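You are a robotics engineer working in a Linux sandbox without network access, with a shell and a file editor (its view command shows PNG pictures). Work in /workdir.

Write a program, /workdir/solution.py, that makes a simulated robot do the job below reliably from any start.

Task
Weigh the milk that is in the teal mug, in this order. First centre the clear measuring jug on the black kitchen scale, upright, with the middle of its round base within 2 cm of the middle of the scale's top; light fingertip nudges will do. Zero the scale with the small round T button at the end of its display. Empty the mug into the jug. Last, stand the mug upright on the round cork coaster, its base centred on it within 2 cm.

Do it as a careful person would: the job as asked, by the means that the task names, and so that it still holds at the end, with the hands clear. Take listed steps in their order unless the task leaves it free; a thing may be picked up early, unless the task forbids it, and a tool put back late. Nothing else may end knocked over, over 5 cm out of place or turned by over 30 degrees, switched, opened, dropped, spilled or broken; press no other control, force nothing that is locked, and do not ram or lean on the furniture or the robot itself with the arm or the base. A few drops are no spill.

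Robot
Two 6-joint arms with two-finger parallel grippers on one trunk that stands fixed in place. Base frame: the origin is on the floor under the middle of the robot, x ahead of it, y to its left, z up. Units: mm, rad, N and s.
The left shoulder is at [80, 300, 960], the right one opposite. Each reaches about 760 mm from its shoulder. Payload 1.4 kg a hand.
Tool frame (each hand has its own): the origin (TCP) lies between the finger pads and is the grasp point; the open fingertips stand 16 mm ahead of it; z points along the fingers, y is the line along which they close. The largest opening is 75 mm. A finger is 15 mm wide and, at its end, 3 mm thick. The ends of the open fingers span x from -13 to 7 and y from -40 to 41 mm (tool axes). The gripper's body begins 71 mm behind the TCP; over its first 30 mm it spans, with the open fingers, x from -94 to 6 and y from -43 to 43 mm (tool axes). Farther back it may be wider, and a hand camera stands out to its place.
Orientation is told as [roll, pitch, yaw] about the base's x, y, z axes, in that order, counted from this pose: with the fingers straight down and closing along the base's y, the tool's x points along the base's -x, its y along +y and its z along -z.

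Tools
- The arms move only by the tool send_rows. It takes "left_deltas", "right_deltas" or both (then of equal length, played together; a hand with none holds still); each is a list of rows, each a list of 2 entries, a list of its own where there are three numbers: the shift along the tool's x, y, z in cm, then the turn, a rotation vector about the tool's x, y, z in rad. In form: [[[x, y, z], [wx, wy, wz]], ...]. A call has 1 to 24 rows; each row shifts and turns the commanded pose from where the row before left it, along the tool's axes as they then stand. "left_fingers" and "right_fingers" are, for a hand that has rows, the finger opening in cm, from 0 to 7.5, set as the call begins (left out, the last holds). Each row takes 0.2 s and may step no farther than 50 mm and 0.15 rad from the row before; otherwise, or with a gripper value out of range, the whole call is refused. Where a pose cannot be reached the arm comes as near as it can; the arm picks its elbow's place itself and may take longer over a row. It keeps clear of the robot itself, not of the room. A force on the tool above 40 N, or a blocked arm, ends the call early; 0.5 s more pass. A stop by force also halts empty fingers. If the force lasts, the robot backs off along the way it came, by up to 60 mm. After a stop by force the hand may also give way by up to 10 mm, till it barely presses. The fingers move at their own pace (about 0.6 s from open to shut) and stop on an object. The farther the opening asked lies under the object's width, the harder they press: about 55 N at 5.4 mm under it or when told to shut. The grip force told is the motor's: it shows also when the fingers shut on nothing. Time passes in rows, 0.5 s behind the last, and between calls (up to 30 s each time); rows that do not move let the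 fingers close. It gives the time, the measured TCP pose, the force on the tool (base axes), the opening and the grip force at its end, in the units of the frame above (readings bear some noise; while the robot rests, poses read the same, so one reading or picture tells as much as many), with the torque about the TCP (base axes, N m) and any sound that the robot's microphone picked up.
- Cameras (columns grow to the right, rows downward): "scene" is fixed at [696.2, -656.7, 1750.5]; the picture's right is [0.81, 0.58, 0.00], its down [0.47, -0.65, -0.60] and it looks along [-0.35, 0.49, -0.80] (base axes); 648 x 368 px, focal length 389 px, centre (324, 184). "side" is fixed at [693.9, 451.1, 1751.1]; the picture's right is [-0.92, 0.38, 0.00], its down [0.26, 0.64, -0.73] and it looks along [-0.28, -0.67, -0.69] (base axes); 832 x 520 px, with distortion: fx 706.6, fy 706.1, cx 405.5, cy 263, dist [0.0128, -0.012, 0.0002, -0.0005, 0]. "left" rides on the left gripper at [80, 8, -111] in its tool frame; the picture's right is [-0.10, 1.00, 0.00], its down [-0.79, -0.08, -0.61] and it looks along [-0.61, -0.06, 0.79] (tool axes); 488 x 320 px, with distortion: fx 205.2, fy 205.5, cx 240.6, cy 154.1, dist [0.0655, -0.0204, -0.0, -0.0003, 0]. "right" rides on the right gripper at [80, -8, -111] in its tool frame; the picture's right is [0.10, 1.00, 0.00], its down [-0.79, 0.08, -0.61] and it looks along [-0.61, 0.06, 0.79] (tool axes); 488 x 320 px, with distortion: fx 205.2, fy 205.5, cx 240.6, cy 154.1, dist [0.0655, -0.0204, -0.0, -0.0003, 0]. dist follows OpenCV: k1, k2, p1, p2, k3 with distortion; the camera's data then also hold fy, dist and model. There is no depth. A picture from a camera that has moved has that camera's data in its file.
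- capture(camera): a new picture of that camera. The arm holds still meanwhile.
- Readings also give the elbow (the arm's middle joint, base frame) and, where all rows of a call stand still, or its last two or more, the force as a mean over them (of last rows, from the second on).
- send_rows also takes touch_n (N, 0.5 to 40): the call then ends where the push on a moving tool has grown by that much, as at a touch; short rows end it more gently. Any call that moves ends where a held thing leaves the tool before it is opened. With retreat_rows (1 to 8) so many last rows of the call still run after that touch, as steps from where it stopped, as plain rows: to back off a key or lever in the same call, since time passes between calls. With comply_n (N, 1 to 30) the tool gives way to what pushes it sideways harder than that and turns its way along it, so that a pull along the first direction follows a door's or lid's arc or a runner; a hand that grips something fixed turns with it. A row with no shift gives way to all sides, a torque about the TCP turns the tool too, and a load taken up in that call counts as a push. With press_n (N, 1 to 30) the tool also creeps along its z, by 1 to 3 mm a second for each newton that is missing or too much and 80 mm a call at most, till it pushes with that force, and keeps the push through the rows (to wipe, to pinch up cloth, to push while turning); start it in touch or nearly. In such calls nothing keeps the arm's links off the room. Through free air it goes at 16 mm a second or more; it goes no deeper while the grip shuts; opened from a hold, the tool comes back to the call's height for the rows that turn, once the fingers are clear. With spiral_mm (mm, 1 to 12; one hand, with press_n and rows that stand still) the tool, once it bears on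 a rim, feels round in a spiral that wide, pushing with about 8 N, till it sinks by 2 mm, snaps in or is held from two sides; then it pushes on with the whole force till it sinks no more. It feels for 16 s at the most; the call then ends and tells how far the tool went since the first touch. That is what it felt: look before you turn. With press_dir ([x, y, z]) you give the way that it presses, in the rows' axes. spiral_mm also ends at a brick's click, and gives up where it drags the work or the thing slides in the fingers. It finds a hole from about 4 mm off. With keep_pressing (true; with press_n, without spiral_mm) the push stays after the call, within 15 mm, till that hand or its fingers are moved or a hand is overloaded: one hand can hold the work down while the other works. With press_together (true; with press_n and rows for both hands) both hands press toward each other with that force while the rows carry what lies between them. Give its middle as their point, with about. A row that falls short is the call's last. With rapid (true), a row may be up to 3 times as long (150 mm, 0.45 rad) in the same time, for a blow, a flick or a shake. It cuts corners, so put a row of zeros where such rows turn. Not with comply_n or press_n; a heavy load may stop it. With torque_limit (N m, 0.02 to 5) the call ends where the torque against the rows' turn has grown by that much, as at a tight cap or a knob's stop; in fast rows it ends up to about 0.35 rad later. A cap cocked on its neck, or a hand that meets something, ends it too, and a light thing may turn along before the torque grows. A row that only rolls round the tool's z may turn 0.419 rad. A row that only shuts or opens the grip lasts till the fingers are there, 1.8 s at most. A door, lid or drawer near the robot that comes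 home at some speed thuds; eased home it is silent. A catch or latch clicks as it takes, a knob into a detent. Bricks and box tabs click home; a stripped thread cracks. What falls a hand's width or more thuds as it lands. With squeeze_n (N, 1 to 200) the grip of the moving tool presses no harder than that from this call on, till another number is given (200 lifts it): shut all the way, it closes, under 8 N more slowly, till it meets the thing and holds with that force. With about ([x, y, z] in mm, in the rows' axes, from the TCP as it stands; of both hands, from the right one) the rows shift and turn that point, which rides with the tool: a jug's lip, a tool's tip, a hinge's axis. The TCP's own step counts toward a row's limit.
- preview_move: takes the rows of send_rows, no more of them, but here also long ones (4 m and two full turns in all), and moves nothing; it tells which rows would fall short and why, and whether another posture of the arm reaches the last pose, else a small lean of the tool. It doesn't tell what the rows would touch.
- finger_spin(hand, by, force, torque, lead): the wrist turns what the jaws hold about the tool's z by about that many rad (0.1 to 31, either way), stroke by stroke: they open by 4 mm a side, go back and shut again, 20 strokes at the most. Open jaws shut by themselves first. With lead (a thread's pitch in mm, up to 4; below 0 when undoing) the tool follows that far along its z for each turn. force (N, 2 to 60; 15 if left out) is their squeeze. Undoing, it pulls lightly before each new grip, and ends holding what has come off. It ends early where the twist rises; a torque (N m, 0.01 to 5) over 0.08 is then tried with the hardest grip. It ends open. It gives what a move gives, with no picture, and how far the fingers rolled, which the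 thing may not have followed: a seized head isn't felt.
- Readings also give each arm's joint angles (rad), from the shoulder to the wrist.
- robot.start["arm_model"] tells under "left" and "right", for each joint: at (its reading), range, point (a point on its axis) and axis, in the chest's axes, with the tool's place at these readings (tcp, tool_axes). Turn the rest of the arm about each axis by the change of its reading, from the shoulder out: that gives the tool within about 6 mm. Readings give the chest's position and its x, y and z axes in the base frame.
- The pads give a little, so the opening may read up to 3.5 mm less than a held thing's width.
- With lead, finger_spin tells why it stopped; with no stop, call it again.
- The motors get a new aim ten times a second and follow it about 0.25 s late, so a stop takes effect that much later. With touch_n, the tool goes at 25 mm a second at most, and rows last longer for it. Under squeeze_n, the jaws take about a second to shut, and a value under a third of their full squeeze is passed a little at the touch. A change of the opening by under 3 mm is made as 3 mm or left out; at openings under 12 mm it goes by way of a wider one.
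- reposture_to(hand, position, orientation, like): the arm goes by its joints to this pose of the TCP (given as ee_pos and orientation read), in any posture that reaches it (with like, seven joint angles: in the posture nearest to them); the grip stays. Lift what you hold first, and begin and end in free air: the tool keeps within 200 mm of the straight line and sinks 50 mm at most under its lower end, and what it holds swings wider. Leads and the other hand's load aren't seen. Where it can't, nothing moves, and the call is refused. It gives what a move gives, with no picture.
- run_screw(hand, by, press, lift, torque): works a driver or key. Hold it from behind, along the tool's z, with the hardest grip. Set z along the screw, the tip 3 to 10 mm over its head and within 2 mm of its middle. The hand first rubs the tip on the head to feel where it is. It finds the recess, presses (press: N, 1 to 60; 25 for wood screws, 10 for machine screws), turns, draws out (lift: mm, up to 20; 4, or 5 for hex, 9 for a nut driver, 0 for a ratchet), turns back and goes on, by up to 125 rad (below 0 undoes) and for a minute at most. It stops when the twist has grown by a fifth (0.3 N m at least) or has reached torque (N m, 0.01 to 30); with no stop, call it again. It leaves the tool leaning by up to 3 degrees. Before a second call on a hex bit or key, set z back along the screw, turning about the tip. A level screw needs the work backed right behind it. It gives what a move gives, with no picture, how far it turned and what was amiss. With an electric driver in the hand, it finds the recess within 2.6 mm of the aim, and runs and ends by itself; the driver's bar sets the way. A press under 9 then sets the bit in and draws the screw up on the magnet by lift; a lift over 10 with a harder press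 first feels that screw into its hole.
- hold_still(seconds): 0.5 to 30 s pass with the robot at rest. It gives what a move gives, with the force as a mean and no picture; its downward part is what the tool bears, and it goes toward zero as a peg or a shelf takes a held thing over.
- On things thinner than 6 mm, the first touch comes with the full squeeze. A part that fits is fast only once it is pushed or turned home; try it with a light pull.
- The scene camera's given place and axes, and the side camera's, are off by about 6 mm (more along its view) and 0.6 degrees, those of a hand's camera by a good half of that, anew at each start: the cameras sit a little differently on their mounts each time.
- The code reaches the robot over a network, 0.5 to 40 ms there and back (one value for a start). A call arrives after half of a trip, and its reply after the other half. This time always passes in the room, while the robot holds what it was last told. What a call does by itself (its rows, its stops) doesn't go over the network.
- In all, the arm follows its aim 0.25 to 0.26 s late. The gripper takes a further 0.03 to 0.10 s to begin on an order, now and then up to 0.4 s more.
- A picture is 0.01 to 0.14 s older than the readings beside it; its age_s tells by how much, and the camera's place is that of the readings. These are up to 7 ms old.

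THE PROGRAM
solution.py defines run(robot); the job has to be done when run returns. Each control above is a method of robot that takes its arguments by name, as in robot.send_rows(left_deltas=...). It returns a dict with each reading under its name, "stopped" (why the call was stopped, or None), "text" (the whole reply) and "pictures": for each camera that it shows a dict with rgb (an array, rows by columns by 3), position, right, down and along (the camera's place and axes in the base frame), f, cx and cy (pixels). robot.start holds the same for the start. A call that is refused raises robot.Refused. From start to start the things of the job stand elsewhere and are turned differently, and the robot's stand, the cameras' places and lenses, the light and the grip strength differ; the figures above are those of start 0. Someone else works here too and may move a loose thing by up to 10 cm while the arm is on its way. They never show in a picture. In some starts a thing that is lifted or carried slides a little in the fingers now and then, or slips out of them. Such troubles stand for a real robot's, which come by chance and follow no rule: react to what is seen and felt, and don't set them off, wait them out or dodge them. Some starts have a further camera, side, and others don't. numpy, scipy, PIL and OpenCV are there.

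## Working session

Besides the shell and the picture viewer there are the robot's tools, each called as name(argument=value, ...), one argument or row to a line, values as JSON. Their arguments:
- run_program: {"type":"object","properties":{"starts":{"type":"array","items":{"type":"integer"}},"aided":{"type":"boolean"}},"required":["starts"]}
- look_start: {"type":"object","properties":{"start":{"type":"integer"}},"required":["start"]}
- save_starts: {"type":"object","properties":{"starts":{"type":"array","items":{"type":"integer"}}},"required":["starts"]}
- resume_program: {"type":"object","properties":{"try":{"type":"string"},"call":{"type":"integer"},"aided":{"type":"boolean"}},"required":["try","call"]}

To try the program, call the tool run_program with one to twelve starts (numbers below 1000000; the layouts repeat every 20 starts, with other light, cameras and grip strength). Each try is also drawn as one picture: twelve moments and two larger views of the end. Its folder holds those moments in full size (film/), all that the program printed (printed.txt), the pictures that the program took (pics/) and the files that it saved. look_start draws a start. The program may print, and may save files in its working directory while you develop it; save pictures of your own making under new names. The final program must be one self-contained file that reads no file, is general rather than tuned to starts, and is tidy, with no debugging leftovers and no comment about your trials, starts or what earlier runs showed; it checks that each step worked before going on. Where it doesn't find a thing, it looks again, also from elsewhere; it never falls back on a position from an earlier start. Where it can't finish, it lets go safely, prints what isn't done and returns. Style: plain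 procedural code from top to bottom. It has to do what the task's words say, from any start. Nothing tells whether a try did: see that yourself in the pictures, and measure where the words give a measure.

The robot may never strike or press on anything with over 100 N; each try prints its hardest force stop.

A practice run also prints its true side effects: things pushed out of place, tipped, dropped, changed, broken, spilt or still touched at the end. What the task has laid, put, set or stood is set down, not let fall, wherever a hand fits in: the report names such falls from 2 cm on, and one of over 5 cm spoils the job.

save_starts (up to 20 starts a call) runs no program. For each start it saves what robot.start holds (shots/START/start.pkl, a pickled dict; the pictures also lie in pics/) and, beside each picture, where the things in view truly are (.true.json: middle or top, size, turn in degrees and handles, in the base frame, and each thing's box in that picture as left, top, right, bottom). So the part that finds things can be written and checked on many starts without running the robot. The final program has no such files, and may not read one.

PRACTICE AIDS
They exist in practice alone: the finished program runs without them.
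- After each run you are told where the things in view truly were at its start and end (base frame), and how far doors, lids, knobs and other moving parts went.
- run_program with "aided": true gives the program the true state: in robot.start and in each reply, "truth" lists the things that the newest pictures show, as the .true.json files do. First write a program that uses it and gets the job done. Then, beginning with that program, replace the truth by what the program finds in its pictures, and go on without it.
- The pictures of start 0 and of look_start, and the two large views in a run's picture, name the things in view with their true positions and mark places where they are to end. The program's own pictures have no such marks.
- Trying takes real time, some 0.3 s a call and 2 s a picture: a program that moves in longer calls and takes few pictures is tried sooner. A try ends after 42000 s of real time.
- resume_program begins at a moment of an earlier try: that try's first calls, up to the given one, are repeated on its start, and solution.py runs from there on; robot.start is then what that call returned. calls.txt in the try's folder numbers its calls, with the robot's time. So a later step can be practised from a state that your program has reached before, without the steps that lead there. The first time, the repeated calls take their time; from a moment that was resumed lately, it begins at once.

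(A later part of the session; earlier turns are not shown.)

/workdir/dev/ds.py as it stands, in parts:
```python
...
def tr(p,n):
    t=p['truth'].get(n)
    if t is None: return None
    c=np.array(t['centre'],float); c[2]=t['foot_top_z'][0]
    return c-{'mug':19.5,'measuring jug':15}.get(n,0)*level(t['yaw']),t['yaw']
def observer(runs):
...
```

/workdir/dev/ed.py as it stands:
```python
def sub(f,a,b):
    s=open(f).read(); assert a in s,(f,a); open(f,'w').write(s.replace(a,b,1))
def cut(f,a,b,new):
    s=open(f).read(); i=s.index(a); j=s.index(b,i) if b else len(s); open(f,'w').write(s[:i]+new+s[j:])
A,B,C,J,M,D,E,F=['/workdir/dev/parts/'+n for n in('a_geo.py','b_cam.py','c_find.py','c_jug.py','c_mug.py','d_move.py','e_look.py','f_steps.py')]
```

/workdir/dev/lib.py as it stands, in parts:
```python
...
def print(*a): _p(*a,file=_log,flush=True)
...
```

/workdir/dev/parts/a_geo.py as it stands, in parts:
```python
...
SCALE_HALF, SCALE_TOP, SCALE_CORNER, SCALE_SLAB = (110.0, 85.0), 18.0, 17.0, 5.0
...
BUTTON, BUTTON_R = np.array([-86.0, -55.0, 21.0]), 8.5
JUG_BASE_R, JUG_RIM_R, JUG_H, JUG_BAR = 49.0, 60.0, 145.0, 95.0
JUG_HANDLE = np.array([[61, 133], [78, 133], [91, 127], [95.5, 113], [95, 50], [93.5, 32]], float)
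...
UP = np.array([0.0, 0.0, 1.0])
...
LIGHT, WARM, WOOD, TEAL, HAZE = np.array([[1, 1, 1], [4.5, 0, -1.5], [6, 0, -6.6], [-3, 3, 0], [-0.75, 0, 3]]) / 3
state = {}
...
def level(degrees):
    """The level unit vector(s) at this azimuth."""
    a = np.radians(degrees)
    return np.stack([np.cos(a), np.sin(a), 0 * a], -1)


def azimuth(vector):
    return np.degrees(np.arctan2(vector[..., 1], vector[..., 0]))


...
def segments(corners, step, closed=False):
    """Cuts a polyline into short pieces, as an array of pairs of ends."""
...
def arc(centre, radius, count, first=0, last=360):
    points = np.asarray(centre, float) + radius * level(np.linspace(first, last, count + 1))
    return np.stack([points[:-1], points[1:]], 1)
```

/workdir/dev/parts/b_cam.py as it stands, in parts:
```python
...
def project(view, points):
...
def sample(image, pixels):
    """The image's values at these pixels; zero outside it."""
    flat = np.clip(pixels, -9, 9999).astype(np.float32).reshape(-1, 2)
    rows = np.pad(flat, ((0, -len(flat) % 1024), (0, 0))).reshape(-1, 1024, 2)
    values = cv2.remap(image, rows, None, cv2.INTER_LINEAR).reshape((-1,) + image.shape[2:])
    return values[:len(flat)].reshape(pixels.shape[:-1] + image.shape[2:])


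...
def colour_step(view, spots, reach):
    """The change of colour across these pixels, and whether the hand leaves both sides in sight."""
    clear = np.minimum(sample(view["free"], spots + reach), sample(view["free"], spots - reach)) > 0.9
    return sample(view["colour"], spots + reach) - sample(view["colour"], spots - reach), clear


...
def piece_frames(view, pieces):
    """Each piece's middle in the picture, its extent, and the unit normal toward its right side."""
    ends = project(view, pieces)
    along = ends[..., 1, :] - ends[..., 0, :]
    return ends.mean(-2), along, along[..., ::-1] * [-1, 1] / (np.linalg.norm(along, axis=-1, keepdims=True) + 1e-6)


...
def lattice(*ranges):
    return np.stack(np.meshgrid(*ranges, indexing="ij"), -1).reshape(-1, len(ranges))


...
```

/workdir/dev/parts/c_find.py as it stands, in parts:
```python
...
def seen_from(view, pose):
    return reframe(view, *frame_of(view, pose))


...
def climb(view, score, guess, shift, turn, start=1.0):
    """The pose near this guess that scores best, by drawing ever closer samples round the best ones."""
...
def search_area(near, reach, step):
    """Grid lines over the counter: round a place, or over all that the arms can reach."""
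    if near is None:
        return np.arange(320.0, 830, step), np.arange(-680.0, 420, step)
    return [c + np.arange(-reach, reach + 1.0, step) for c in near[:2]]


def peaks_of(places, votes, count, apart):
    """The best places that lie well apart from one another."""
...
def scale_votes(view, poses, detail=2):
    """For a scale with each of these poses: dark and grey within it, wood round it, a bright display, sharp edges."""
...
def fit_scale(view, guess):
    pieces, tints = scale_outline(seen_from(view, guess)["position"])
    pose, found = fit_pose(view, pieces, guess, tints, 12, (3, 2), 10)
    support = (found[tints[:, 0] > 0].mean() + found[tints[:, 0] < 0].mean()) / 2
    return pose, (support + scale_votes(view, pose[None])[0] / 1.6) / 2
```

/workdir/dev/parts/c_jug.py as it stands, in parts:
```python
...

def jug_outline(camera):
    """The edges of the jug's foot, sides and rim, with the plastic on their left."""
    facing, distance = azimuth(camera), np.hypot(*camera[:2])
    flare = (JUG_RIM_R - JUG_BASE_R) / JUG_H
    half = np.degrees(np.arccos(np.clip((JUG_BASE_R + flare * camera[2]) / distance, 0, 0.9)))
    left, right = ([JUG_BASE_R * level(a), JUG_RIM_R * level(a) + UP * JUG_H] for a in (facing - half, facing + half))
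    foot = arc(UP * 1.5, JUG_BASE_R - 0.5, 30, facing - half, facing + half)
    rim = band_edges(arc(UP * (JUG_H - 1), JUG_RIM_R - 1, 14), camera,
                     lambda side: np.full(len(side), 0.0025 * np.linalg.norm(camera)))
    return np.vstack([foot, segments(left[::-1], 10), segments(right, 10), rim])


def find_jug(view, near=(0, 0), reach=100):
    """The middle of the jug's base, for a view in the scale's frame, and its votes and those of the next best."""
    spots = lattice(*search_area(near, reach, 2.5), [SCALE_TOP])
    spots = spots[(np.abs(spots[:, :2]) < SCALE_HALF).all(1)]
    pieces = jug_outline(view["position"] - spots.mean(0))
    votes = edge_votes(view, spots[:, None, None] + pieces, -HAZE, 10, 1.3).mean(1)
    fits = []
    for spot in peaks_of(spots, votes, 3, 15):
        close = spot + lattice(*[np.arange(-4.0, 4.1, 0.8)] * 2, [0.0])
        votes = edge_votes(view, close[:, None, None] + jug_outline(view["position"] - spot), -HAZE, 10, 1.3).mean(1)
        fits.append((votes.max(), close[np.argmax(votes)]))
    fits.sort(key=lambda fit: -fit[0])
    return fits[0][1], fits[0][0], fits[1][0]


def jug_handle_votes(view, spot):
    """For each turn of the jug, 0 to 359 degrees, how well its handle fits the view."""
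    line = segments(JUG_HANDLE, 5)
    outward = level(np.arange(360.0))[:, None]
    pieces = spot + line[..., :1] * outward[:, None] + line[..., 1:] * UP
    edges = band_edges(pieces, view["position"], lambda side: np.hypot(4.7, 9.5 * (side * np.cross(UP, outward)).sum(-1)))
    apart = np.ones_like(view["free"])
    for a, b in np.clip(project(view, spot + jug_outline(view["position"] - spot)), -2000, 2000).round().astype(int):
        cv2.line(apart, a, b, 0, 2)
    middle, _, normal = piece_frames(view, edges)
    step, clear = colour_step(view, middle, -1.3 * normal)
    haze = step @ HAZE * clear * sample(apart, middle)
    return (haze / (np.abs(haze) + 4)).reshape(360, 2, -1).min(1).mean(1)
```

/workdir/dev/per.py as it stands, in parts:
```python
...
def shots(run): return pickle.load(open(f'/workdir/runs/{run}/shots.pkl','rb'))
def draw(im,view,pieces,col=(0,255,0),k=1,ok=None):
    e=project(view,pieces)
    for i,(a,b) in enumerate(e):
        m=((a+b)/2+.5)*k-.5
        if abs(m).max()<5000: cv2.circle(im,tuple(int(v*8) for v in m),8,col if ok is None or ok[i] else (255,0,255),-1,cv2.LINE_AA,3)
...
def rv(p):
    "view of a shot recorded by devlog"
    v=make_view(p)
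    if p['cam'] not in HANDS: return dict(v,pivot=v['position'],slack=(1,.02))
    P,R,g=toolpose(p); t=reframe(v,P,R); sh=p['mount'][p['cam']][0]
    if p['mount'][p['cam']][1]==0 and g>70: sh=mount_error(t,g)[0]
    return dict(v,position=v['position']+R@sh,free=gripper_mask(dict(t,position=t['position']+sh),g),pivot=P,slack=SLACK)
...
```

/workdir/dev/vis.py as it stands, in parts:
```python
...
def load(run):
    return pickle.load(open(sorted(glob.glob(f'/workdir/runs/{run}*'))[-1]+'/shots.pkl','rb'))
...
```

```bash
cd /workdir/dev && cat parts/f_steps.py
```

```text
# ---------------------------------------------------------------- the steps

def rim_pinch(thing, radius, height, az, side, pitch, roll=0):
    """The hand's pose with one finger inside a rim and one outside, to the left (side 1) or right of its middle."""
    ahead = min(20, 10 / np.tan(np.radians(pitch)))
    return fingertip_pose(thing, radius * level(az + 90 * side) + ahead * level(az) + (height - 20) * UP, az, pitch, roll)


def leave_rim(az):
    """Takes the open fingers up out of a rim and back."""
    above = shifted(tool("right"), 48 * UP)
    go("right", [above], within=8, step=20)
    move("right", [shifted(above, -100 * level(az))])


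def slide_jug(spot):
    """Pinches the jug's rim and slides it to the scale's middle, while the left hand's camera watches."""
    tag("slide jug")  #DEV
    yaw = jug_yaw(spot)
    scale = inspect("right", "scale", lambda thing: scale_viewpoint("right", thing))
    jug = state["things"]["jug"]
    jug.update(origin=scale["origin"] + axes_of(scale) @ spot, tilt=scale["tilt"], yaw=yaw)
    options = []
    for rank, (az, side) in enumerate((az, side) for az in (45, 55, 35, 20, 5, -10) for side in (1, -1)):
        for pitch in (45, 38, 32, 27, 23, 19, 15):
            pinch = rim_pinch(jug, JUG_RIM_R - 2.5, JUG_H, az, side, pitch, -4 * side)
            if joint_room("right", [shifted(pinch, 50 * UP), pinch]) > 0.06:
                apart = np.abs(wrap(az + 80 * side - yaw))
                options.append((min(apart, 195 - apart, 30) - rank + pitch / 5, az, pinch))
                break
    if not options:
        raise Failed("the jug is out of reach")
    _, az, pinch = max(options, key=lambda option: option[0])
    log("   jug yaw", yaw, "az", az, "pitch", np.degrees(np.arcsin(-pinch[1][2, 2])))  #DEV
    travel("right", shifted(pinch, 48 * UP - 90 * level(az)), 52)
    go("right", [shifted(pinch, 45 * UP)])
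    if np.linalg.norm(watch_jug(spot, 110) - spot) < 14:
        go("right", [pinch], step=15)
        if grip("right", 0, 25) > 1:
            spot = watch_jug(spot, 25)
            for lift in (3, 0, 0):
                shift = -about_z(scale["yaw"]) @ (spot * [1, 1, 0])
                if np.linalg.norm(shift) < 4:
                    break
                go("right", [shifted(tool("right"), shift + lift * UP)], step=9)
                spot = watch_jug((0, 0), 20 + np.linalg.norm(shift) / 2)
        grip("right", 45)
        leave_rim(az)
    else:
        move("right", [shifted(tool("right"), -100 * level(az))])
    travel("right", scale_viewpoint("right", scale), 75)


def centre_jug():
    for allowed in (8, 9, 11, 13, 14):
        spot = watch_jug()
        if np.linalg.norm(spot[:2]) < allowed:
            return
        slide_jug(spot)
    raise Failed("the jug does not come to the middle of the scale")


def zero_scale():
    for aside in ((-3, 0), (-11, 0), (-3, -9), (-3, 9), (5, 0)):
        tag("tare")  #DEV
        scale = inspect("right", "scale", lambda thing: scale_viewpoint("right", thing))
        button = about_z(scale["yaw"]) @ (BUTTON + [*aside, 0])
        way = first_possible("right", ([fingertip_pose(scale, button + rise * UP, scale["yaw"] + az, pitch) for rise in (22, 0)]
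                                       for pitch in (44, 38, 50) for az in (20, 5, 35, -10)), 0, 4, ["scale", "left hand"])
        if way is None:
            raise Failed("the T button is out of reach")
        above, on = way
        travel("right", above, 0, within=4)
        heard = ""
        for push in (4, 12, 22, 36):
            if "click" not in heard:
                heard += move("right", led([shifted(on, -7 * UP)], push * np.array([-0.2, 0, -0.52, 0, 0.66, 0])), step=7)
        heard += move("right", [shifted(above, 15 * UP)], step=15)
        travel("right", scale_viewpoint("right", scale), 75)
        view = watch_scale()
        log("   heard", heard)  #DEV
        if "click" in heard:
            return
    raise Failed("the T button does not click")


def handle_grasp(mug, yaw, pitch):
    """The hand's pose with the mug's handle between the fingers, their tips close to its wall."""
    return fingertip_pose(mug, (MUG_R + 7) * level(yaw) + 44 * UP, yaw + 180, pitch)


def backed(pose, distance, rise):
    """The pose drawn back level from where its fingers point, and raised."""
    return shifted(pose, rise * UP - distance * level(azimuth(pose[1][:, 2])))


def plan_turn(mug):
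    """The rim pinch and the angle by which the right hand can best turn the handle toward its shoulder."""
    need = wrap(azimuth(state["arm"]["right"]["point"][0] - mug["origin"]) - mug["yaw"])
    sense, options = np.sign(need), []
    for side in (-1, 1):
        for pitch in (42, 35, 28):
            for first in sense * np.arange(-40, 11, 10):
                if abs(wrap(first + 90 * side - mug["yaw"])) < 50:
                    continue
                angle = None
                for turn in sense * np.arange(0, min(abs(need) + 5, 41 - sense * first), 10):
                    pinch = rim_pinch(mug, MUG_R - 2.5, MUG_H, first + turn, side, pitch)
                    if not possible("right", [shifted(pinch, 48 * UP), pinch], 36, 18, ["mug"]):
                        break
                    angle = turn
                if angle:
                    options.append((abs(angle) + pitch / 4 - abs(first + angle / 2) / 10, first, side, pitch, angle))
                    break
    if not options:
        raise Failed("the mug cannot be turned so that its handle is within reach")
    return max(options)[1:]


def see_mug(viewpoint):
    """The mug with its yaw, seen from the right hand."""
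    expected = state["things"].get("mug", {}).get("yaw")
    mug = inspect("right", "mug", viewpoint)
    mug["yaw"] = mug_yaw(mug, expected)
    log("   mug yaw", mug["yaw"], "true", true("mug"))  #DEV
    return mug


def mug_viewpoint(mug, azimuths):
    """A pose before the mug, from the first of these directions that is free."""
    upright = dict(mug, tilt=np.eye(3))
    poses = first_possible("right", ([fingertip_pose(upright, 95 * UP - back * level(az), az, pitch)]
                                     for az in azimuths for back in (115, 95) for pitch in (42, 35, 50, 28)), 75, 15)
    return poses and poses[0]


def turn_mug(mug):
    """Pinches the mug's rim and turns it on the spot."""
    tag("turn mug")  #DEV
    az, side, pitch, angle = plan_turn(mug)
    log("   plan", az, side, pitch, angle)  #DEV
    before = mug
    mug = see_mug(lambda thing: mug_viewpoint(thing, (az, az / 2, 0)))
    if np.linalg.norm((mug["origin"] - before["origin"])[:2]) > 30 or abs(wrap(mug["yaw"] - before["yaw"])) > 25:
        return
    way = [rim_pinch(mug, MUG_R - 2.5, MUG_H, az + turn, side, pitch) for turn in np.linspace(0, angle, 9)]
    above = shifted(way[0], 45 * UP)
    go("right", [backed(above, 80, 5), above], fingers=36)
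    go("right", [way[0]], step=15)
    if grip("right", 0, 25) > 1:
        go("right", [shifted(pose, 3 * UP) for pose in way[1:]], within=6, turn=0.07)
        mug["yaw"] += angle
    log("   turned", true("mug"))  #DEV
    grip("right", 36)
    leave_rim(az + angle)


def take_mug():
    """Turns the mug till its handle is within reach, and lifts it by the handle."""
    bearing = azimuth(next(sightings("mug"))["origin"] - state["arm"]["right"]["point"][0])
    for _ in range(8):
        tag("take mug")  #DEV
        mug = see_mug(lambda thing: mug_viewpoint(thing, bearing + np.array([0, -15, 15, -30])))
        grasp = handle_grasp(mug, mug["yaw"], GRASP_PITCH)
        if not possible("right", [backed(grasp, 70, 25), grasp, shifted(grasp, 60 * UP)], 50, 12, ["mug", "counter"]):
            turn_mug(mug)
            continue
        yaw = mug["yaw"]
        mug = see_mug(lambda thing: backed(handle_grasp(dict(thing, tilt=np.eye(3)), yaw, GRASP_PITCH), 70, 25))
        if abs(wrap(mug["yaw"] - yaw)) > 20:
            continue
        grasp = handle_grasp(mug, mug["yaw"], GRASP_PITCH)
        go("right", [backed(grasp, 45, 4)], fingers=50)
        go("right", [grasp], step=15)
        log("   at handle", true("mug"))  #DEV
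        if 3 < grip("right", 0) < 25:
            state["held"] = (mug["origin"] - grasp[0]) @ grasp[1], grasp[1].T @ axes_of(mug)
            state["sag"], state["home"] = np.array([0.0, 0, 6, 0, -12, 0]), state["things"].pop("mug")
            go("right", [shifted(grasp, 40 * UP)], within=8, step=12)
            log("   lifted", true("mug"))  #DEV
            return check_hold()
        grip("right", 50)
        move("right", [backed(tool("right"), 70, 10)])
    raise Failed("the mug cannot be taken by its handle")


def holding(origin, axes):
    """The hand's pose that gives the held mug this origin and these axes."""
    own = axes @ state["held"][1].T
    return origin - own @ state["held"][0], own


def pour_way(jug, az, lip):
    """The hand's poses as the mug comes over the jug and tips over its lip, so many degrees left of the fingers' way."""
    facing, rim, upright = level(az + lip), jug + JUG_H * UP, about_z(az + 180)
    way = [holding(rim + 25 * UP - 100 * level(az) - 50 * facing, upright)]
    for tilt, back, above in POUR:
        axes = rotation(np.cross(UP, facing) * np.radians(tilt)) @ upright
        way.append(holding(rim + above * UP - back * facing - axes @ (MUG_R * level(180 + lip) + MUG_H * UP), axes))
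    return way


def plan_pour(jug):
    """The way of pouring that leaves the joints the most room."""
    options = []
    for lip in (60, 75, 90, 105):
        for az in range(-10, 71, 10):
            way = pour_way(jug, az, lip)
            there, back = between(way[0], way, 50, 0.3), between(way[-1], way[-2:2:-1] + way[:1], 50, 0.3)
            if clearance("right", there + back, 10) > 3:
                room = joint_room("right", led(there, 1.25 * state["sag"]) + led(back, 0.7 * state["sag"]))
                options.append((min(room, 0.25) - abs(lip - 85) / 500 - abs(az - 35) / 1000, room, az, lip))
    if not options or max(options)[1] < 0.03:
        raise Failed("the jug is out of reach for pouring")
    log("   pour", np.array(max(options)) * [100, 100, 1, 1])  #DEV
    return max(options)[2:]


def empty_mug():
    if not state["held"]:
        take_mug()
    tag("pour")  #DEV
    spot = watch_jug()
    az, lip = plan_pour(state["things"]["jug"]["origin"])
    travel("right", pour_way(state["things"]["jug"]["origin"], az, lip)[0], step=20)
    check_hold()
    go("right", pour_way(state["things"]["jug"]["origin"], az, lip)[1:2], within=8, step=15, turn=0.07)
    error = reading_error()
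    scale = state["things"]["scale"]
    way = pour_way(scale["origin"] + about_z(scale["yaw"]) @ watch_jug(spot) - error, az, lip)
    log("   error", error), dev_lip(lip)  #DEV
    go("right", way[2:3], within=5, step=12, turn=0.05)
    state["dev"] = way, lip; tag("tip")  #DEV
    tip_mug(way, lip)


def tip_mug(way, lip):
    dev_lip(lip)  #DEV
    lighter = [led([pose], share * state["sag"])[0] for pose, share in zip(way[3:], (1, 0.85, 0.65, 0.6))]
    move("right", lighter, step=15, turn=0.05)
    dev_lip(lip)  #DEV
    state["sag"] *= 0.6
    act("hold_still", seconds=3)
    look("side"), dev_lip(lip)  #DEV
    go("right", way[-2:2:-1] + way[:1], within=10, step=20, turn=0.11)
    watch_scale()  #DEV
    check_hold()


def upright(thing, az, rise, back=0):
    """The hand's pose that holds the mug upright over a thing."""
    return holding(thing["origin"] + thing["tilt"] @ (rise * UP - back * level(az)), thing["tilt"] @ about_z(az + 180))


def carrying_viewpoint(thing, rise, back):
    """A pose with the mug before and above a place where the hand can also set it down."""
    bearing, thing = azimuth(thing["origin"] - state["arm"]["right"]["point"][0]), dict(thing, tilt=np.eye(3))
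    poses = first_possible("right", ([upright(thing, bearing + turn, rise, back), upright(thing, bearing + turn, COASTER_H)]
                                     for turn in (0, 15, -15, 30, -30, 45)), 10, 12, ["counter"])
    return poses and poses[0]


def set_down(thing, height):
    """Stands the mug on a thing of this height, lets go and draws back."""
    az = azimuth(tool("right")[1][:, 2])
    go("right", [upright(thing, az, height + 18)], within=4, step=15)
    log("   over", true("mug"), true("coaster"))  #DEV
    on = upright(thing, az, height - 2)
    move("right", led([shifted(on, -8 * UP)], state["sag"]) + [on], step=6)
    log("   on", true("mug"))  #DEV
    state["held"] = None
    grip("right", 50)
    move("right", [backed(on, 50, 6), backed(on, 80, 45)], step=20)
    state["things"]["mug"] = dict(thing, yaw=az + 180)
    log("   left", true("mug"))  #DEV


def stand_mug():
    tag("stand")  #DEV
    inspect("right", "coaster", lambda thing: carrying_viewpoint(thing, 80, 80), None)
    check_hold()
    coaster = inspect("right", "coaster", lambda thing: carrying_viewpoint(thing, 50, 35), None)
    set_down(coaster, COASTER_H)
    az = azimuth(tool("right")[1][:, 2])
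    mug = inspect("right", "mug", lambda thing: mug_viewpoint(thing, (az, az - 15, az + 15)))
    look("scene")  #DEV


def raise_hands():
    """Brings hands that start low up above the counter's level, short of its edge."""
    for hand in HANDS:
        place, axes = tool(hand)
        if place[2] < COUNTER + 80:
            x = min(place[0], 310)
            move(hand, [(np.array([x, place[1], z]), axes) for z in (place[2], COUNTER + 110)])


def begin(robot):
    start = robot.start
    state.update(robot=robot, reading=dict(start), held=None, things={},
                 fixed=[camera for camera in ("side", "scene") if camera in start["pictures"]],
                 mount={hand: (np.zeros(3), 0) for hand in HANDS}, arm={hand: arm_model(start, hand) for hand in HANDS})
    state["command"] = {hand: tool(hand) for hand in HANDS}
    dev_begin(robot)  #DEV


def run(robot):
    begin(robot)
    steps = [("centre the jug on the scale", centre_jug), ("zero the scale", zero_scale),
             ("empty the mug into the jug", empty_mug), ("stand the mug on the coaster", stand_mug)]
    try:
        raise_hands()
        for name in ("scale", "mug", "coaster"):
            state["things"][name] = next(sightings(name))
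        while steps:
            steps[0][1]()
            del steps[0]
    except (Failed, robot.Refused) as trouble:
        print(f"Not done: {'; '.join(name for name, _ in steps)} ({trouble}).")
```

```bash
cd /workdir/dev && cat devlog.py per.py ds.py t43.py t38.py show.py; ls ../runs
```

```text
# exec'd into the development build only
import pickle as _pk, os as _os
np.set_printoptions(precision=1,suppress=True,linewidth=200)
_dev={'truth':{},'shots':[],'tag':'','n':0}
def log(*a):
    with open('log.txt','a') as f: print(*[round(float(x),2) if isinstance(x,(float,np.floating)) else x for x in a],file=f)
def tag(t):
    _dev['tag']=t; log('##',t,'call',_dev['n'])
    strip=lambda x:{k:strip(v) for k,v in x.items() if k not in('view','robot','pictures')} if isinstance(x,dict) else x
    _pk.dump(strip(state),open('state%d.pkl'%_dev['n'],'wb'))
def dev_restore(robot,run,n):
    state.update(_pk.load(open('/workdir/runs/%s/state%d.pkl'%(run,n),'rb'))); state['robot']=robot; _dev['n']=n; dev_begin(robot)
def dev_reply(control,arguments,reply):
    _dev['n']+=1
    for t in reply.get('truth') or []: _dev['truth'][t['name']]=t
    if control=='capture':
        cam=arguments['camera']; p=dict(reply['pictures'][cam])
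        p.update(tag=_dev['tag'],cam=cam,read={k:v for k,v in state['reading'].items() if k.startswith(('left_','right_','clock'))},truth=dict(_dev['truth']),mount=dict(state['mount']))
        _dev['shots'].append(p); _pk.dump(_dev['shots'],open('shots.pkl','wb')); log('   shot',len(_dev['shots'])-1,cam)
    x=[(k,reply[k]) for k in reply if 'out of reach' in k or 'sound' in k or 'hear' in k]
    if reply.get('stopped') or x: log('   !!',reply.get('stopped'),x)
def dev_move(h,way):
    p,R=tool(h); r=state['reading']
    log('  %3d %5.1f %s'%(_dev['n'],r['clock'],h[0]),p,'e',p-way[-1][0],np.degrees(rotation_vector(R@way[-1][1].T)),'F',r[h+'_contact_force'],'g',r[h+'_finger_gap'],r[h+'_grip_force'])
def true(n):
    t=_dev['truth'].get(n)
    if t is None: return None
    c=np.array(t['centre'],float); c[2]=t['foot_top_z'][0]
    c-={'mug':19.5,'measuring jug':15}.get(n,0)*level(t['yaw'])
    return c,t['yaw'],t['tilt']
def dev_begin(robot):
    for t in robot.start.get('truth') or []: _dev['truth'][t['name']]=t
def dev_seen(name,origin,pose,score):
    t=true({'scale':'kitchen scale'}.get(name,name))
    log('   see',name,pose,score,'-true',t and origin-t[0])
def dev_jug():
    a,b=true('measuring jug'),true('kitchen scale')
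    return a and b and ((a[0]-b[0])[:2],a[1],a[2])
def dev_lip(lip):
    o,A=held_mug(); L=o+A@(MUG_R*level(180+lip)+MUG_H*UP); t=_dev['truth'].get('mug'); j=true('measuring jug')
    if t and j:
        e=t['centre']-(o+A@[19.5,0,47.5]); log('      true lip',L+e-j[0]-JUG_H*UP,'tilt',t['tilt'],'true-believed',e,'jug true-believed',j[0]-state['things']['jug']['origin'])
import glob
for _f in sorted(glob.glob('/workdir/dev/parts/[a-f]_*.py')): exec(compile(open(_f).read(),_f,'exec'))
import pickle
from vis import save, start, rpy2R
np.set_printoptions(precision=1,suppress=True,linewidth=190)
def shots(run): return pickle.load(open(f'/workdir/runs/{run}/shots.pkl','rb'))
def draw(im,view,pieces,col=(0,255,0),k=1,ok=None):
    e=project(view,pieces)
    for i,(a,b) in enumerate(e):
        m=((a+b)/2+.5)*k-.5
        if abs(m).max()<5000: cv2.circle(im,tuple(int(v*8) for v in m),8,col if ok is None or ok[i] else (255,0,255),-1,cv2.LINE_AA,3)
def big(p,k=2,g=0.75): return cv2.resize((255*(p['rgb']/255.)**g).astype(np.uint8),None,fx=k,fy=k,interpolation=cv2.INTER_CUBIC)
def toolpose(p):
    h=p['cam']; return np.array(p['read'][h+'_ee_pos'],float),rpy2R(p['read'][h+'_orientation']),p['read'][h+'_finger_gap']
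_cal={}
def hv(p,key=None):
    "calibrated view of a recorded picture"
    v=make_view(p)
    if p.get('cam') in('left','right'):
        P,R,g=toolpose(p); t=reframe(v,P,R); k=(key,p['cam'])
        if k not in _cal or key is None: _cal[k]=mount_error(t,g)[0]
        t['position']=t['position']+_cal[k]; t['free']=gripper_mask(t,g)
        v.update(position=v['position']+R@_cal[k],free=t['free'],pivot=P,slack=(7,3.5))
    else: v.update(pivot=v['position'],slack=(1,0.02))
    return v
def rv(p):
    "view of a shot recorded by devlog"
    v=make_view(p)
    if p['cam'] not in HANDS: return dict(v,pivot=v['position'],slack=(1,.02))
    P,R,g=toolpose(p); t=reframe(v,P,R); sh=p['mount'][p['cam']][0]
    if p['mount'][p['cam']][1]==0 and g>70: sh=mount_error(t,g)[0]
    return dict(v,position=v['position']+R@sh,free=gripper_mask(dict(t,position=t['position']+sh),g),pivot=P,slack=SLACK)
SLACK=(7,3.5)
def tcp_err(p,v,x):
    c=p['truth']['kitchen scale']['centre']; P=toolpose(p)[0]; O,A=frame_of(v,x); return ((P-O)@A+[c[0],c[1],920]-P).round()
def log(*a): pass
def tag(*a): pass
def dev_seen(*a): pass
"cache of observer views in the scale frame, with the true jug offset"
from per import *
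import os,sys
def tr(p,n):
    t=p['truth'].get(n)
    if t is None: return None
    c=np.array(t['centre'],float); c[2]=t['foot_top_z'][0]
    return c-{'mug':19.5,'measuring jug':15}.get(n,0)*level(t['yaw']),t['yaw']
def observer(runs):
    out=[]
    for r in runs:
        f=f'/tmp/obs_{r}.pkl'
        if not os.path.exists(f):
            L=[];last=None
            for i,p in enumerate(shots(r)):
                if p['cam']!='left': continue
                sc=tr(p,'kitchen scale')[0]; j,yaw=tr(p,'measuring jug'); key=(tuple((j-sc)[:2].round()),p['tag'],tuple(np.round(np.array(p['read']['right_ee_pos'])/60)))
                if key==last: continue
                last=key; v=rv(p); x,q=find_scale(v,sc); w=seen_from(v,x)
                L.append((r,i,p['tag'],{k:w[k] for k in w if k not in('teal',)},(j-sc)[:2],yaw))
            pickle.dump(L,open(f,'wb'))
        out+=pickle.load(open(f,'rb'))
    return out
if __name__=='__main__': print(len(observer(sys.argv[1:])))
from ds import *
O=observer('010_start0 011_start6 011_start10 011_start8 011_start15'.split())
O+=[('L1',k[0],'L1',v,np.array([38,-45.]),90) for k,v in pickle.load(open('/tmp/sv.pkl','rb')).items() if k[1]=='L1']
def outline(camera,rb=49,rr=60):
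    facing, distance = azimuth(camera), np.hypot(*camera[:2])
    half = np.degrees(np.arccos(np.clip((rb + .076 * camera[2]) / distance, 0, 0.9)))
    left, right = ([rb * level(a), rr * level(a) + UP * JUG_H] for a in (facing - half, facing + half))
    return arc(UP*1.5, rb-.5, 24, facing - half, facing + half), segments(left[::-1], 10), segments(right, 10)
def st(view,pieces,half):
    m,_,n=piece_frames(view,pieces); return colour_step(view,m,-half*n)
sg=lambda x,c:x/(abs(x)+c)
def score(view,spots,var):
    parts=outline(view['position']-spots.mean(0)); o=[]
    for k,p in enumerate(parts):
        P=spots[:,None,None]+p
        if var=='pos': s,c=st(view,P,1.3); o.append(sg(np.maximum(s@HAZE,0)*c,10).mean(1))
        elif var=='sg': s,c=st(view,P,1.3); o.append(sg(s@HAZE*c,6).mean(1))
        elif var in('line','mix'):
            if k==0: s,c=st(view,P,1.3); o.append(sg(s@LIGHT*c,6).mean(1))
            else:
                m,_,n=piece_frames(view,P); a,b,d=(sample(view['light'],m+t*n) for t in(-2.2,-.4,1.4)); c=np.minimum(sample(view['free'],m+2*n),sample(view['free'],m-2*n))>.9
                line=sg((np.minimum(a,d)-b)*c,4).mean(1)
                if var=='mix': s,c=st(view,P,2.2); line=(line+sg(s@HAZE*c,6).mean(1))*.7
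                o.append(line)
    return (2*o[0]+o[1]+o[2])/4
for var in('pos','sg','line','mix'):
    E=[];Mg=[]
    for r,i,tg,v,j,yaw in O:
        spots=lattice(*search_area(j,12,1),[18.]); s=score(v,spots,var); E.append(spots[s.argmax()][:2]-j)
        far=max(score(v,(lambda q:q[np.linalg.norm(q[:,:2]-j,axis=1)>20])(lattice(*search_area((cx,cy),45,2.5),[18.])),var).max() for cx in(-90,0,90) for cy in(-90,0,90))
        Mg.append((s.max(),far))
    E=np.array(E);Mg=np.array(Mg); cen=np.array([np.linalg.norm(o[4])<15 for o in O])
    print(var,'centred',E[cen].mean(0),E[cen].std(0),abs(E[cen]).max(0),'off',E[~cen].mean(0),E[~cen].std(0),abs(E[~cen]).max(0),'true min/med %.2f %.2f far med/max %.2f %.2f margin %.2f'%(Mg[:,0].min(),np.median(Mg[:,0]),np.median(Mg[:,1]),Mg[:,1].max(),(Mg[:,0]-Mg[:,1]).min()))
from per import *
import time
def log(*a): pass
I=np.eye(3)
for s in range(20):
    d,T=start(s); state.update(arm={h:arm_model(d,h) for h in HANDS},sag=np.array([-8,0,17.,0,-29,0]),held=None,things={}); t=time.time()
    sc=np.r_[T['kitchen scale']['centre'][:2],920]; m=np.r_[np.array(T['mug']['centre'][:2])-[0,19.5],920]; co=np.r_[T['coaster']['centre'][:2],920]
    th=state['things']; th['scale']=dict(origin=sc,tilt=I,yaw=0); th['jug']=dict(origin=sc+18*UP,tilt=I,yaw=90); mug=th['mug']=dict(origin=m,tilt=I,yaw=90)
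    L=scale_viewpoint('left',th['scale']); R=scale_viewpoint('right',th['scale']); th['left hand']=dict(origin=(L[0]-75*L[1][:,2])*[1,1,0]+920*UP)
    pit=lambda P: P and int(round(np.degrees(np.arcsin(-P[1][2,2])))); o=[s,pit(L),pit(R),int(clearance('right',[R],75))]
    b=azimuth(m-state['arm']['right']['point'][0]); o+=['view',pit(mug_viewpoint(mug,b+np.array([0,-15,15,-30])))]
    for _ in range(3):
        g=handle_grasp(mug,mug['yaw'],GRASP_PITCH)
        if possible("right", [backed(g, 70, 25), g, shifted(g, 60 * UP)], 50, 12, ["mug", "counter"]): o+=['grasp',mug['yaw']]; break
        try: p=plan_turn(mug); o.append(tuple(map(int,p))); o.append(pit(mug_viewpoint(mug,(p[0],)))); mug['yaw']+=p[3]
        except Failed: o.append('NO TURN'); break
    state['held']=(m-g[0])@g[1],g[1].T@axes_of(mug); del th['mug']
    try: az,lip=plan_pour(th['jug']['origin']); w=pour_way(th['jug']['origin'],az,lip); o+=['pour',az,lip,round(joint_room('right',led(w,1.3*state['sag'])),2),int(clearance('right',w,10))]
    except Failed: o.append('NO POUR')
    b=azimuth(co-state['arm']['right']['point'][0])
    v=carrying_viewpoint(dict(origin=co),80,80); o+=['stand',v and round(azimuth(v[1][:,2])-b)]
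    print(*o)
import pickle,sys,cv2,numpy as np,glob
run=sorted(glob.glob(f'/workdir/runs/{sys.argv[1]}*'))[-1]
sh=pickle.load(open(run+'/shots.pkl','rb'))
sel=sys.argv[2]; W=int(sys.argv[3]) if len(sys.argv)>3 else 640; nc=int(sys.argv[4]) if len(sys.argv)>4 else 3
idx=[i for i,p in enumerate(sh) if sel=='all' or p['cam']==sel or p['tag']==sel] if not sel[0].isdigit() else list(map(int,sel.split(',')))
ims=[]
for i in idx:
    p=sh[i]; im=p['rgb'][:,:,::-1]
    if p['cam'] in('left','right'): im=im[::-1,::-1]
    im=cv2.resize(im,(W,int(W*im.shape[0]/im.shape[1])),interpolation=cv2.INTER_CUBIC)
    c=np.zeros((int(W*.66),W,3),np.uint8); c[:im.shape[0]]=im
    cv2.putText(c,f"{i} {p['cam']} {p['tag']}",(5,20),0,0.6,(0,255,0),2); ims.append(c)
while len(ims)%nc: ims.append(ims[0]*0)
cv2.imwrite('/tmp/a.png',np.vstack([np.hstack(ims[i:i+nc]) for i in range(0,len(ims),nc)]))
print(run,len(sh))
003_start0
004_start14
005_start14
006_start0
006_start1
006_start10
006_start11
006_start15
006_start19
006_start2
006_start3
006_start5
006_start6
006_start7
006_start8
007_start6
008_start6
009_start0
010_start0
011_start10
011_start15
011_start6
011_start8
```

```bash
cd /workdir/dev && cat > t44.py <<'EOF'
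from ds import *
O=observer('010_start0 011_start6 011_start10 011_start8 011_start15'.split())
O+=[('L1',k[0],'L1',v,np.array([38,-45.]),90) for k,v in pickle.load(open('/tmp/sv.pkl','rb')).items() if k[1]=='L1']
print(len(O))
ims=[]
for r,i,tg,v,j,yaw in O[::max(1,len(O)//8)][:8]:
    c=np.r_[j,18]
    im=cv2.resize(np.clip(255*(np.clip(v['colour'],0,255)/255)**.7,0,255).astype(np.uint8),None,fx=5,fy=5,interpolation=cv2.INTER_CUBIC)
    draw(im,v,c+jug_outline(v['position']-c),k=5)
    u=(project(v,c+[0,0,40])*5).astype(int)
    im=np.pad(im,((400,400),(400,400),(0,0)))[u[1]+400-230:u[1]+400+230,u[0]+400-200:u[0]+400+200][::-1,::-1]
    ims.append(im)
cv2.imwrite('/tmp/a.png',np.vstack([np.hstack(ims[:4]),np.hstack(ims[4:])])[:,:,::-1])
EOF
OMP_NUM_THREADS=1 python t44.py
```

```text
66
```

View /tmp/a.png

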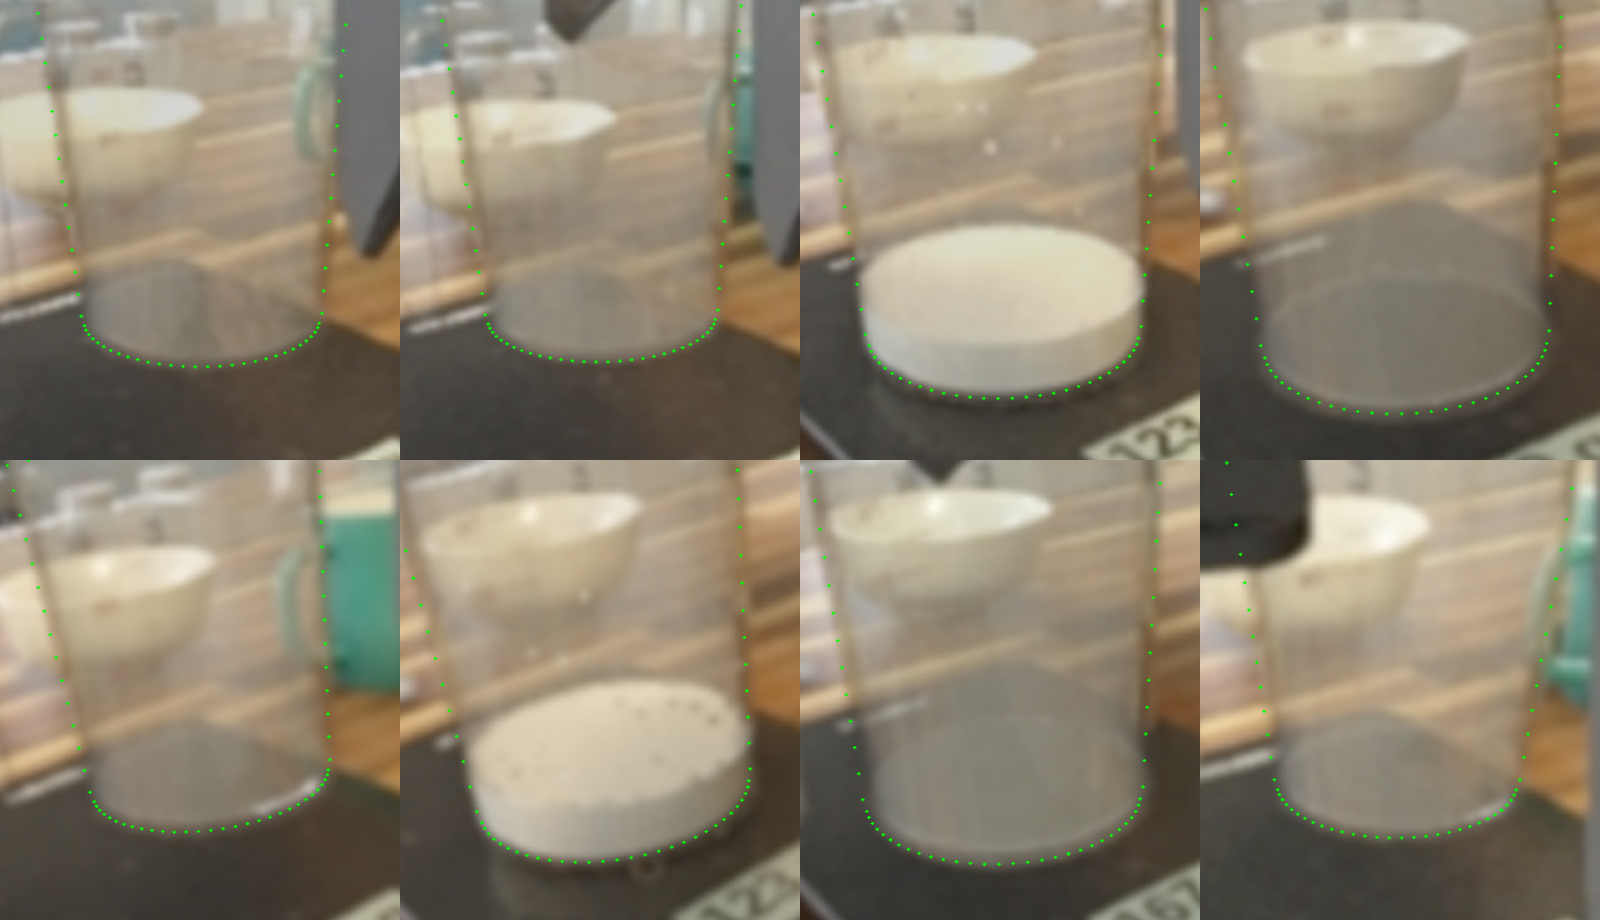

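```bash
cd /workdir/dev && cat > t45.py <<'EOF'
from ds import *
O=observer('010_start0 011_start6 011_start10 011_start8 011_start15'.split())
O+=[('L1',k[0],'L1',v,np.array([38,-45.]),90) for k,v in pickle.load(open('/tmp/sv.pkl','rb')).items() if k[1]=='L1']
def outline(camera,rf,zf,rb,rr):
    facing, distance = azimuth(camera), np.hypot(*camera[:2])
    half = np.degrees(np.arccos(np.clip((rb + .076 * camera[2]) / distance, 0, 0.9)))
    left, right = ([rb * level(a)+5*UP, rr * level(a) + UP * JUG_H] for a in (facing - half, facing + half))
    return arc(UP*zf, rf, 24, facing - half, facing + half), np.vstack([segments(left[::-1], 10), segments(right, 10)])
sg=lambda x,c:x/(abs(x)+c)
def score(view,spots,par):
    foot,sides=outline(view['position']-spots.mean(0),*par)
    m,_,n=piece_frames(view,spots[:,None,None]+foot); s,c=colour_step(view,m,-1.3*n); f=sg(s@LIGHT*c,6).mean(1)
    m,_,n=piece_frames(view,spots[:,None,None]+sides); a,b,d=(sample(view['light'],m+t*n) for t in(-1.8,0,1.8)); c=np.minimum(sample(view['free'],m+2*n),sample(view['free'],m-2*n))>.9
    return (f+sg((np.minimum(a,d)-b)*c,4).mean(1))/2
cen=np.array([np.linalg.norm(o[4])<15 for o in O])
for par in [(47,2.5,47,57),(47,2.5,47,58.5),(47,2.5,48,58),(47,2.5,46,57),(46.5,3,47,58),(47.5,2.5,47,58),(47,2,47,58),(47,2,46.5,59)]:
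    E=[];S=[]
    for r,i,tg,v,j,yaw in O:
        spots=lattice(*search_area(j,10,1),[18.]); s=score(v,spots,par); E.append(spots[s.argmax()][:2]-j); S.append(s.max())
    E=np.array(E);S=np.array(S)
    print(par,'centred',E[cen].mean(0),E[cen].std(0),abs(E[cen]).max(0),'off',E[~cen].mean(0),E[~cen].std(0),abs(E[~cen]).max(0),'%.2f %.2f'%(S.min(),np.median(S)))
EOF
OMP_NUM_THREADS=1 python t45.py
```

```text
(47, 2.5, 47, 57) centred [-2.6  1.6] [1.  0.6] [5. 3.] off [-2.5  0.1] [1.9 1.1] [6. 3.] 0.36 0.51
(47, 2.5, 47, 58.5) centred [-0.2 -0.1] [1.2 0.6] [2. 2.] off [-0.9 -1.1] [2.2 1. ] [6. 3.] 0.36 0.51
(47, 2.5, 48, 58) centred [ 0.4 -0.5] [1.1 0.6] [2. 1.] off [ 0.6 -2.1] [2.  1.1] [4. 4.] 0.38 0.52
(47, 2.5, 46, 57) centred [-4.3  2.6] [1.1 0.7] [7. 4.] off [-4.4  1.6] [1.5 0.8] [8. 3.] 0.33 0.49
(46.5, 3, 47, 58) centred [-1.4  0.7] [0.9 0.5] [3. 1.] off [-2.2 -0.3] [2.1 1. ] [6. 3.] 0.37 0.50
(47.5, 2.5, 47, 58) centred [-0.8  0.3] [1.  0.4] [3. 1.] off [-0.6 -1.2] [2.  1.1] [5. 4.] 0.38 0.51
(47, 2, 47, 58) centred [-0.7  0.2] [1.  0.5] [3. 1.] off [-0.6 -1.3] [2.  1.1] [5. 4.] 0.38 0.51
(47, 2, 46.5, 59) centred [ 0.2 -0.4] [1.2 0.7] [2. 2.] off [-1.1 -1. ] [2.3 1.1] [6. 4.] 0.36 0.49
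```

```bash
cd /workdir/dev && python - <<'EOF'
from ed import *
sub(A,"JUG_BASE_R, JUG_RIM_R, JUG_H, JUG_BAR = 49.0, 60.0, 145.0, 95.0","JUG_BASE_R, JUG_RIM_R, JUG_H, JUG_BAR = 47.5, 58.2, 145.0, 95.0")
cut(J,"def jug_outline","def jug_handle_votes",'''def jug_outline(camera):
    """The jug's foot and its two sides as seen from this point of its frame, with the plastic on their left."""
    facing, distance = azimuth(camera), np.hypot(*camera[:2])
    flare = (JUG_RIM_R - JUG_BASE_R) / JUG_H
    half = np.degrees(np.arccos(np.clip((JUG_BASE_R + flare * camera[2]) / distance, 0, 0.9)))
    left, right = ([JUG_BASE_R * level(a) + UP * 5, JUG_RIM_R * level(a) + UP * JUG_H] for a in (facing - half, facing + half))
    return arc(UP * 2.5, JUG_BASE_R, 24, facing - half, facing + half), np.vstack([segments(left[::-1], 10), segments(right, 10)])


def jug_votes(view, spots):
    """For a jug at each of these spots: lighter within its foot than before it, and a dark line up each side."""
    foot, sides = jug_outline(view["position"] - spots.mean(0))
    middle, _, normal = piece_frames(view, spots[:, None, None] + foot)
    step, clear = colour_step(view, middle, -1.3 * normal)
    lighter = step @ LIGHT * clear
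    middle, _, normal = piece_frames(view, spots[:, None, None] + sides)
    inside, line, outside = (sample(view["light"], middle + offset * normal) for offset in (-1.8, 0, 1.8))
    darker = (np.minimum(inside, outside) - line) * colour_step(view, middle, 2 * normal)[1]
    return ((lighter / (np.abs(lighter) + 6)).mean(1) + (darker / (np.abs(darker) + 4)).mean(1)) / 2


def find_jug(view, near, reach):
    """The middle of the jug's base, for a view in the scale's frame, and its votes."""
    spots = lattice(*search_area(near, reach, 2.5), [SCALE_TOP])
    cells = np.unique(spots // 60, axis=0, return_inverse=True)[1].ravel()
    votes = np.zeros(len(spots))
    for cell in range(cells.max() + 1):
        votes[cells == cell] = jug_votes(view, spots[cells == cell])
    fits = []
    for spot in peaks_of(spots, votes, 3, 15):
        close = spot + lattice(*[np.arange(-3.0, 3.1, 0.75)] * 2, [0.0])
        votes = jug_votes(view, close)
        fits.append((close[np.argmax(votes)], votes.max()))
    state["rival"] = sorted(fit[1] for fit in fits)[1]  #DEV
    return max(fits, key=lambda fit: fit[1])


''')
sub(J,'spot + jug_outline(view["position"] - spot))','spot + np.vstack(jug_outline(view["position"] - spot)))')
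EOF
grep -n "JUG_RIM_R" parts/*
cat > t46.py <<'EOF'
from ds import *
import time
O=observer('010_start0 011_start6 011_start10 011_start8 011_start15'.split())
O+=[('L1',k[0],'L1',v,np.array([38,-45.]),90) for k,v in pickle.load(open('/tmp/sv.pkl','rb')).items() if k[1]=='L1']
t=time.time(); R=[]
for r,i,tg,v,j,yaw in O:
    s,q=find_jug(v,(0,0),150); R.append((*(s[:2]-j),q,state['rival']))
    if np.linalg.norm(s[:2]-j)>5 or q-state['rival']<.05: print(r,i,tg,j,s[:2]-j,round(q,2),round(state['rival'],2))
R=np.array(R); print((time.time()-t)/len(O),R.mean(0)*[1,1,100,100],R.std(0)*[1,1,100,100],R[:,2].min())
# yaw
for run in '010_start0 011_start6 011_start10 011_start8 011_start15'.split():
    S=shots(run); o=[x for x in O if x[0]==run][0]; spot=find_jug(o[3],(0,0),130)[0]; v0=jug_handle_votes(o[3],spot); out=[run,o[5],'left',v0.argmax(),round(v0.max(),2)]
    for i,p in enumerate(S):
        if p['tag']=='slide jug' and p['cam'] in('side','scene') and i<12:
            v=rv(p); sc=tr(p,'kitchen scale')[0]; pose,q=fit_scale(v,climb(v,lambda t:scale_votes(v,t),np.r_[sc[:2],0,0,0,0],15,2)[0]); w=seen_from(v,pose)
            a=jug_handle_votes(w,spot); b=np.max([jug_handle_votes(w,spot+d) for d in lattice([-2.5,0,2.5],[-2.5,0,2.5],[0.])],0); c=jug_handle_votes(w,find_jug(w,spot,5)[0])
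            out+=[p['cam']]+[(int(x.argmax()),round(x.max(),2)) for x in(a,b,c)]
    print(*out)
EOF
OMP_NUM_THREADS=1 python t46.py | sed 's/np.float64//g'
```

```text
parts/a_geo.py:10:JUG_BASE_R, JUG_RIM_R, JUG_H, JUG_BAR = 47.5, 58.2, 145.0, 95.0
parts/c_jug.py:14:    flare = (JUG_RIM_R - JUG_BASE_R) / JUG_H
parts/c_jug.py:16:    left, right = ([JUG_BASE_R * level(a) + UP * 5, JUG_RIM_R * level(a) + UP * JUG_H] for a in (facing - half, facing + half))
parts/d_move.py:156:             (("jug", JUG_RIM_R + 3, JUG_H), ("mug", MUG_R + 3, MUG_H), ("left hand", 95, 400))
parts/d_move.py:159:              (("jug", 0, JUG_BAR - 8, JUG_H - 7), ("jug", 180, JUG_RIM_R - 2, JUG_H), ("mug", 0, 63, MUG_H - 10))
parts/f_steps.py:28:            pinch = rim_pinch(jug, JUG_RIM_R - 2.5, JUG_H, az, side, pitch, -4 * side)
0.18863308429718018 [ 0.4 -1.2 52.2 32.9] [1.5 1.2 7.1 3.4] 0.3772871773419199
010_start0 90.0 left 41 0.29 side (92, (0.67)) (90, (0.69)) (91, (0.57)) scene (91, (0.68)) (93, (0.69)) (91, (0.63))
011_start6 90.0 left 52 0.52 side (93, (0.7)) (91, (0.76)) (90, (0.69)) scene (91, (0.23)) (92, (0.31)) (94, (0.32))
011_start10 90.0 left 296 0.3 side (91, (0.57)) (93, (0.66)) (90, (0.53)) scene (90, (0.31)) (90, (0.31)) (90, (0.29))
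011_start8 90.0 left 52 0.46 side (90, (0.31)) (90, (0.44)) (92, (0.47)) scene (94, (0.76)) (94, (0.81)) (88, (0.57))
011_start15 90.0 left 41 0.26 side (91, (0.55)) (90, (0.57)) (89, (0.54)) scene (91, (0.23)) (90, (0.33)) (90, (0.23))
```

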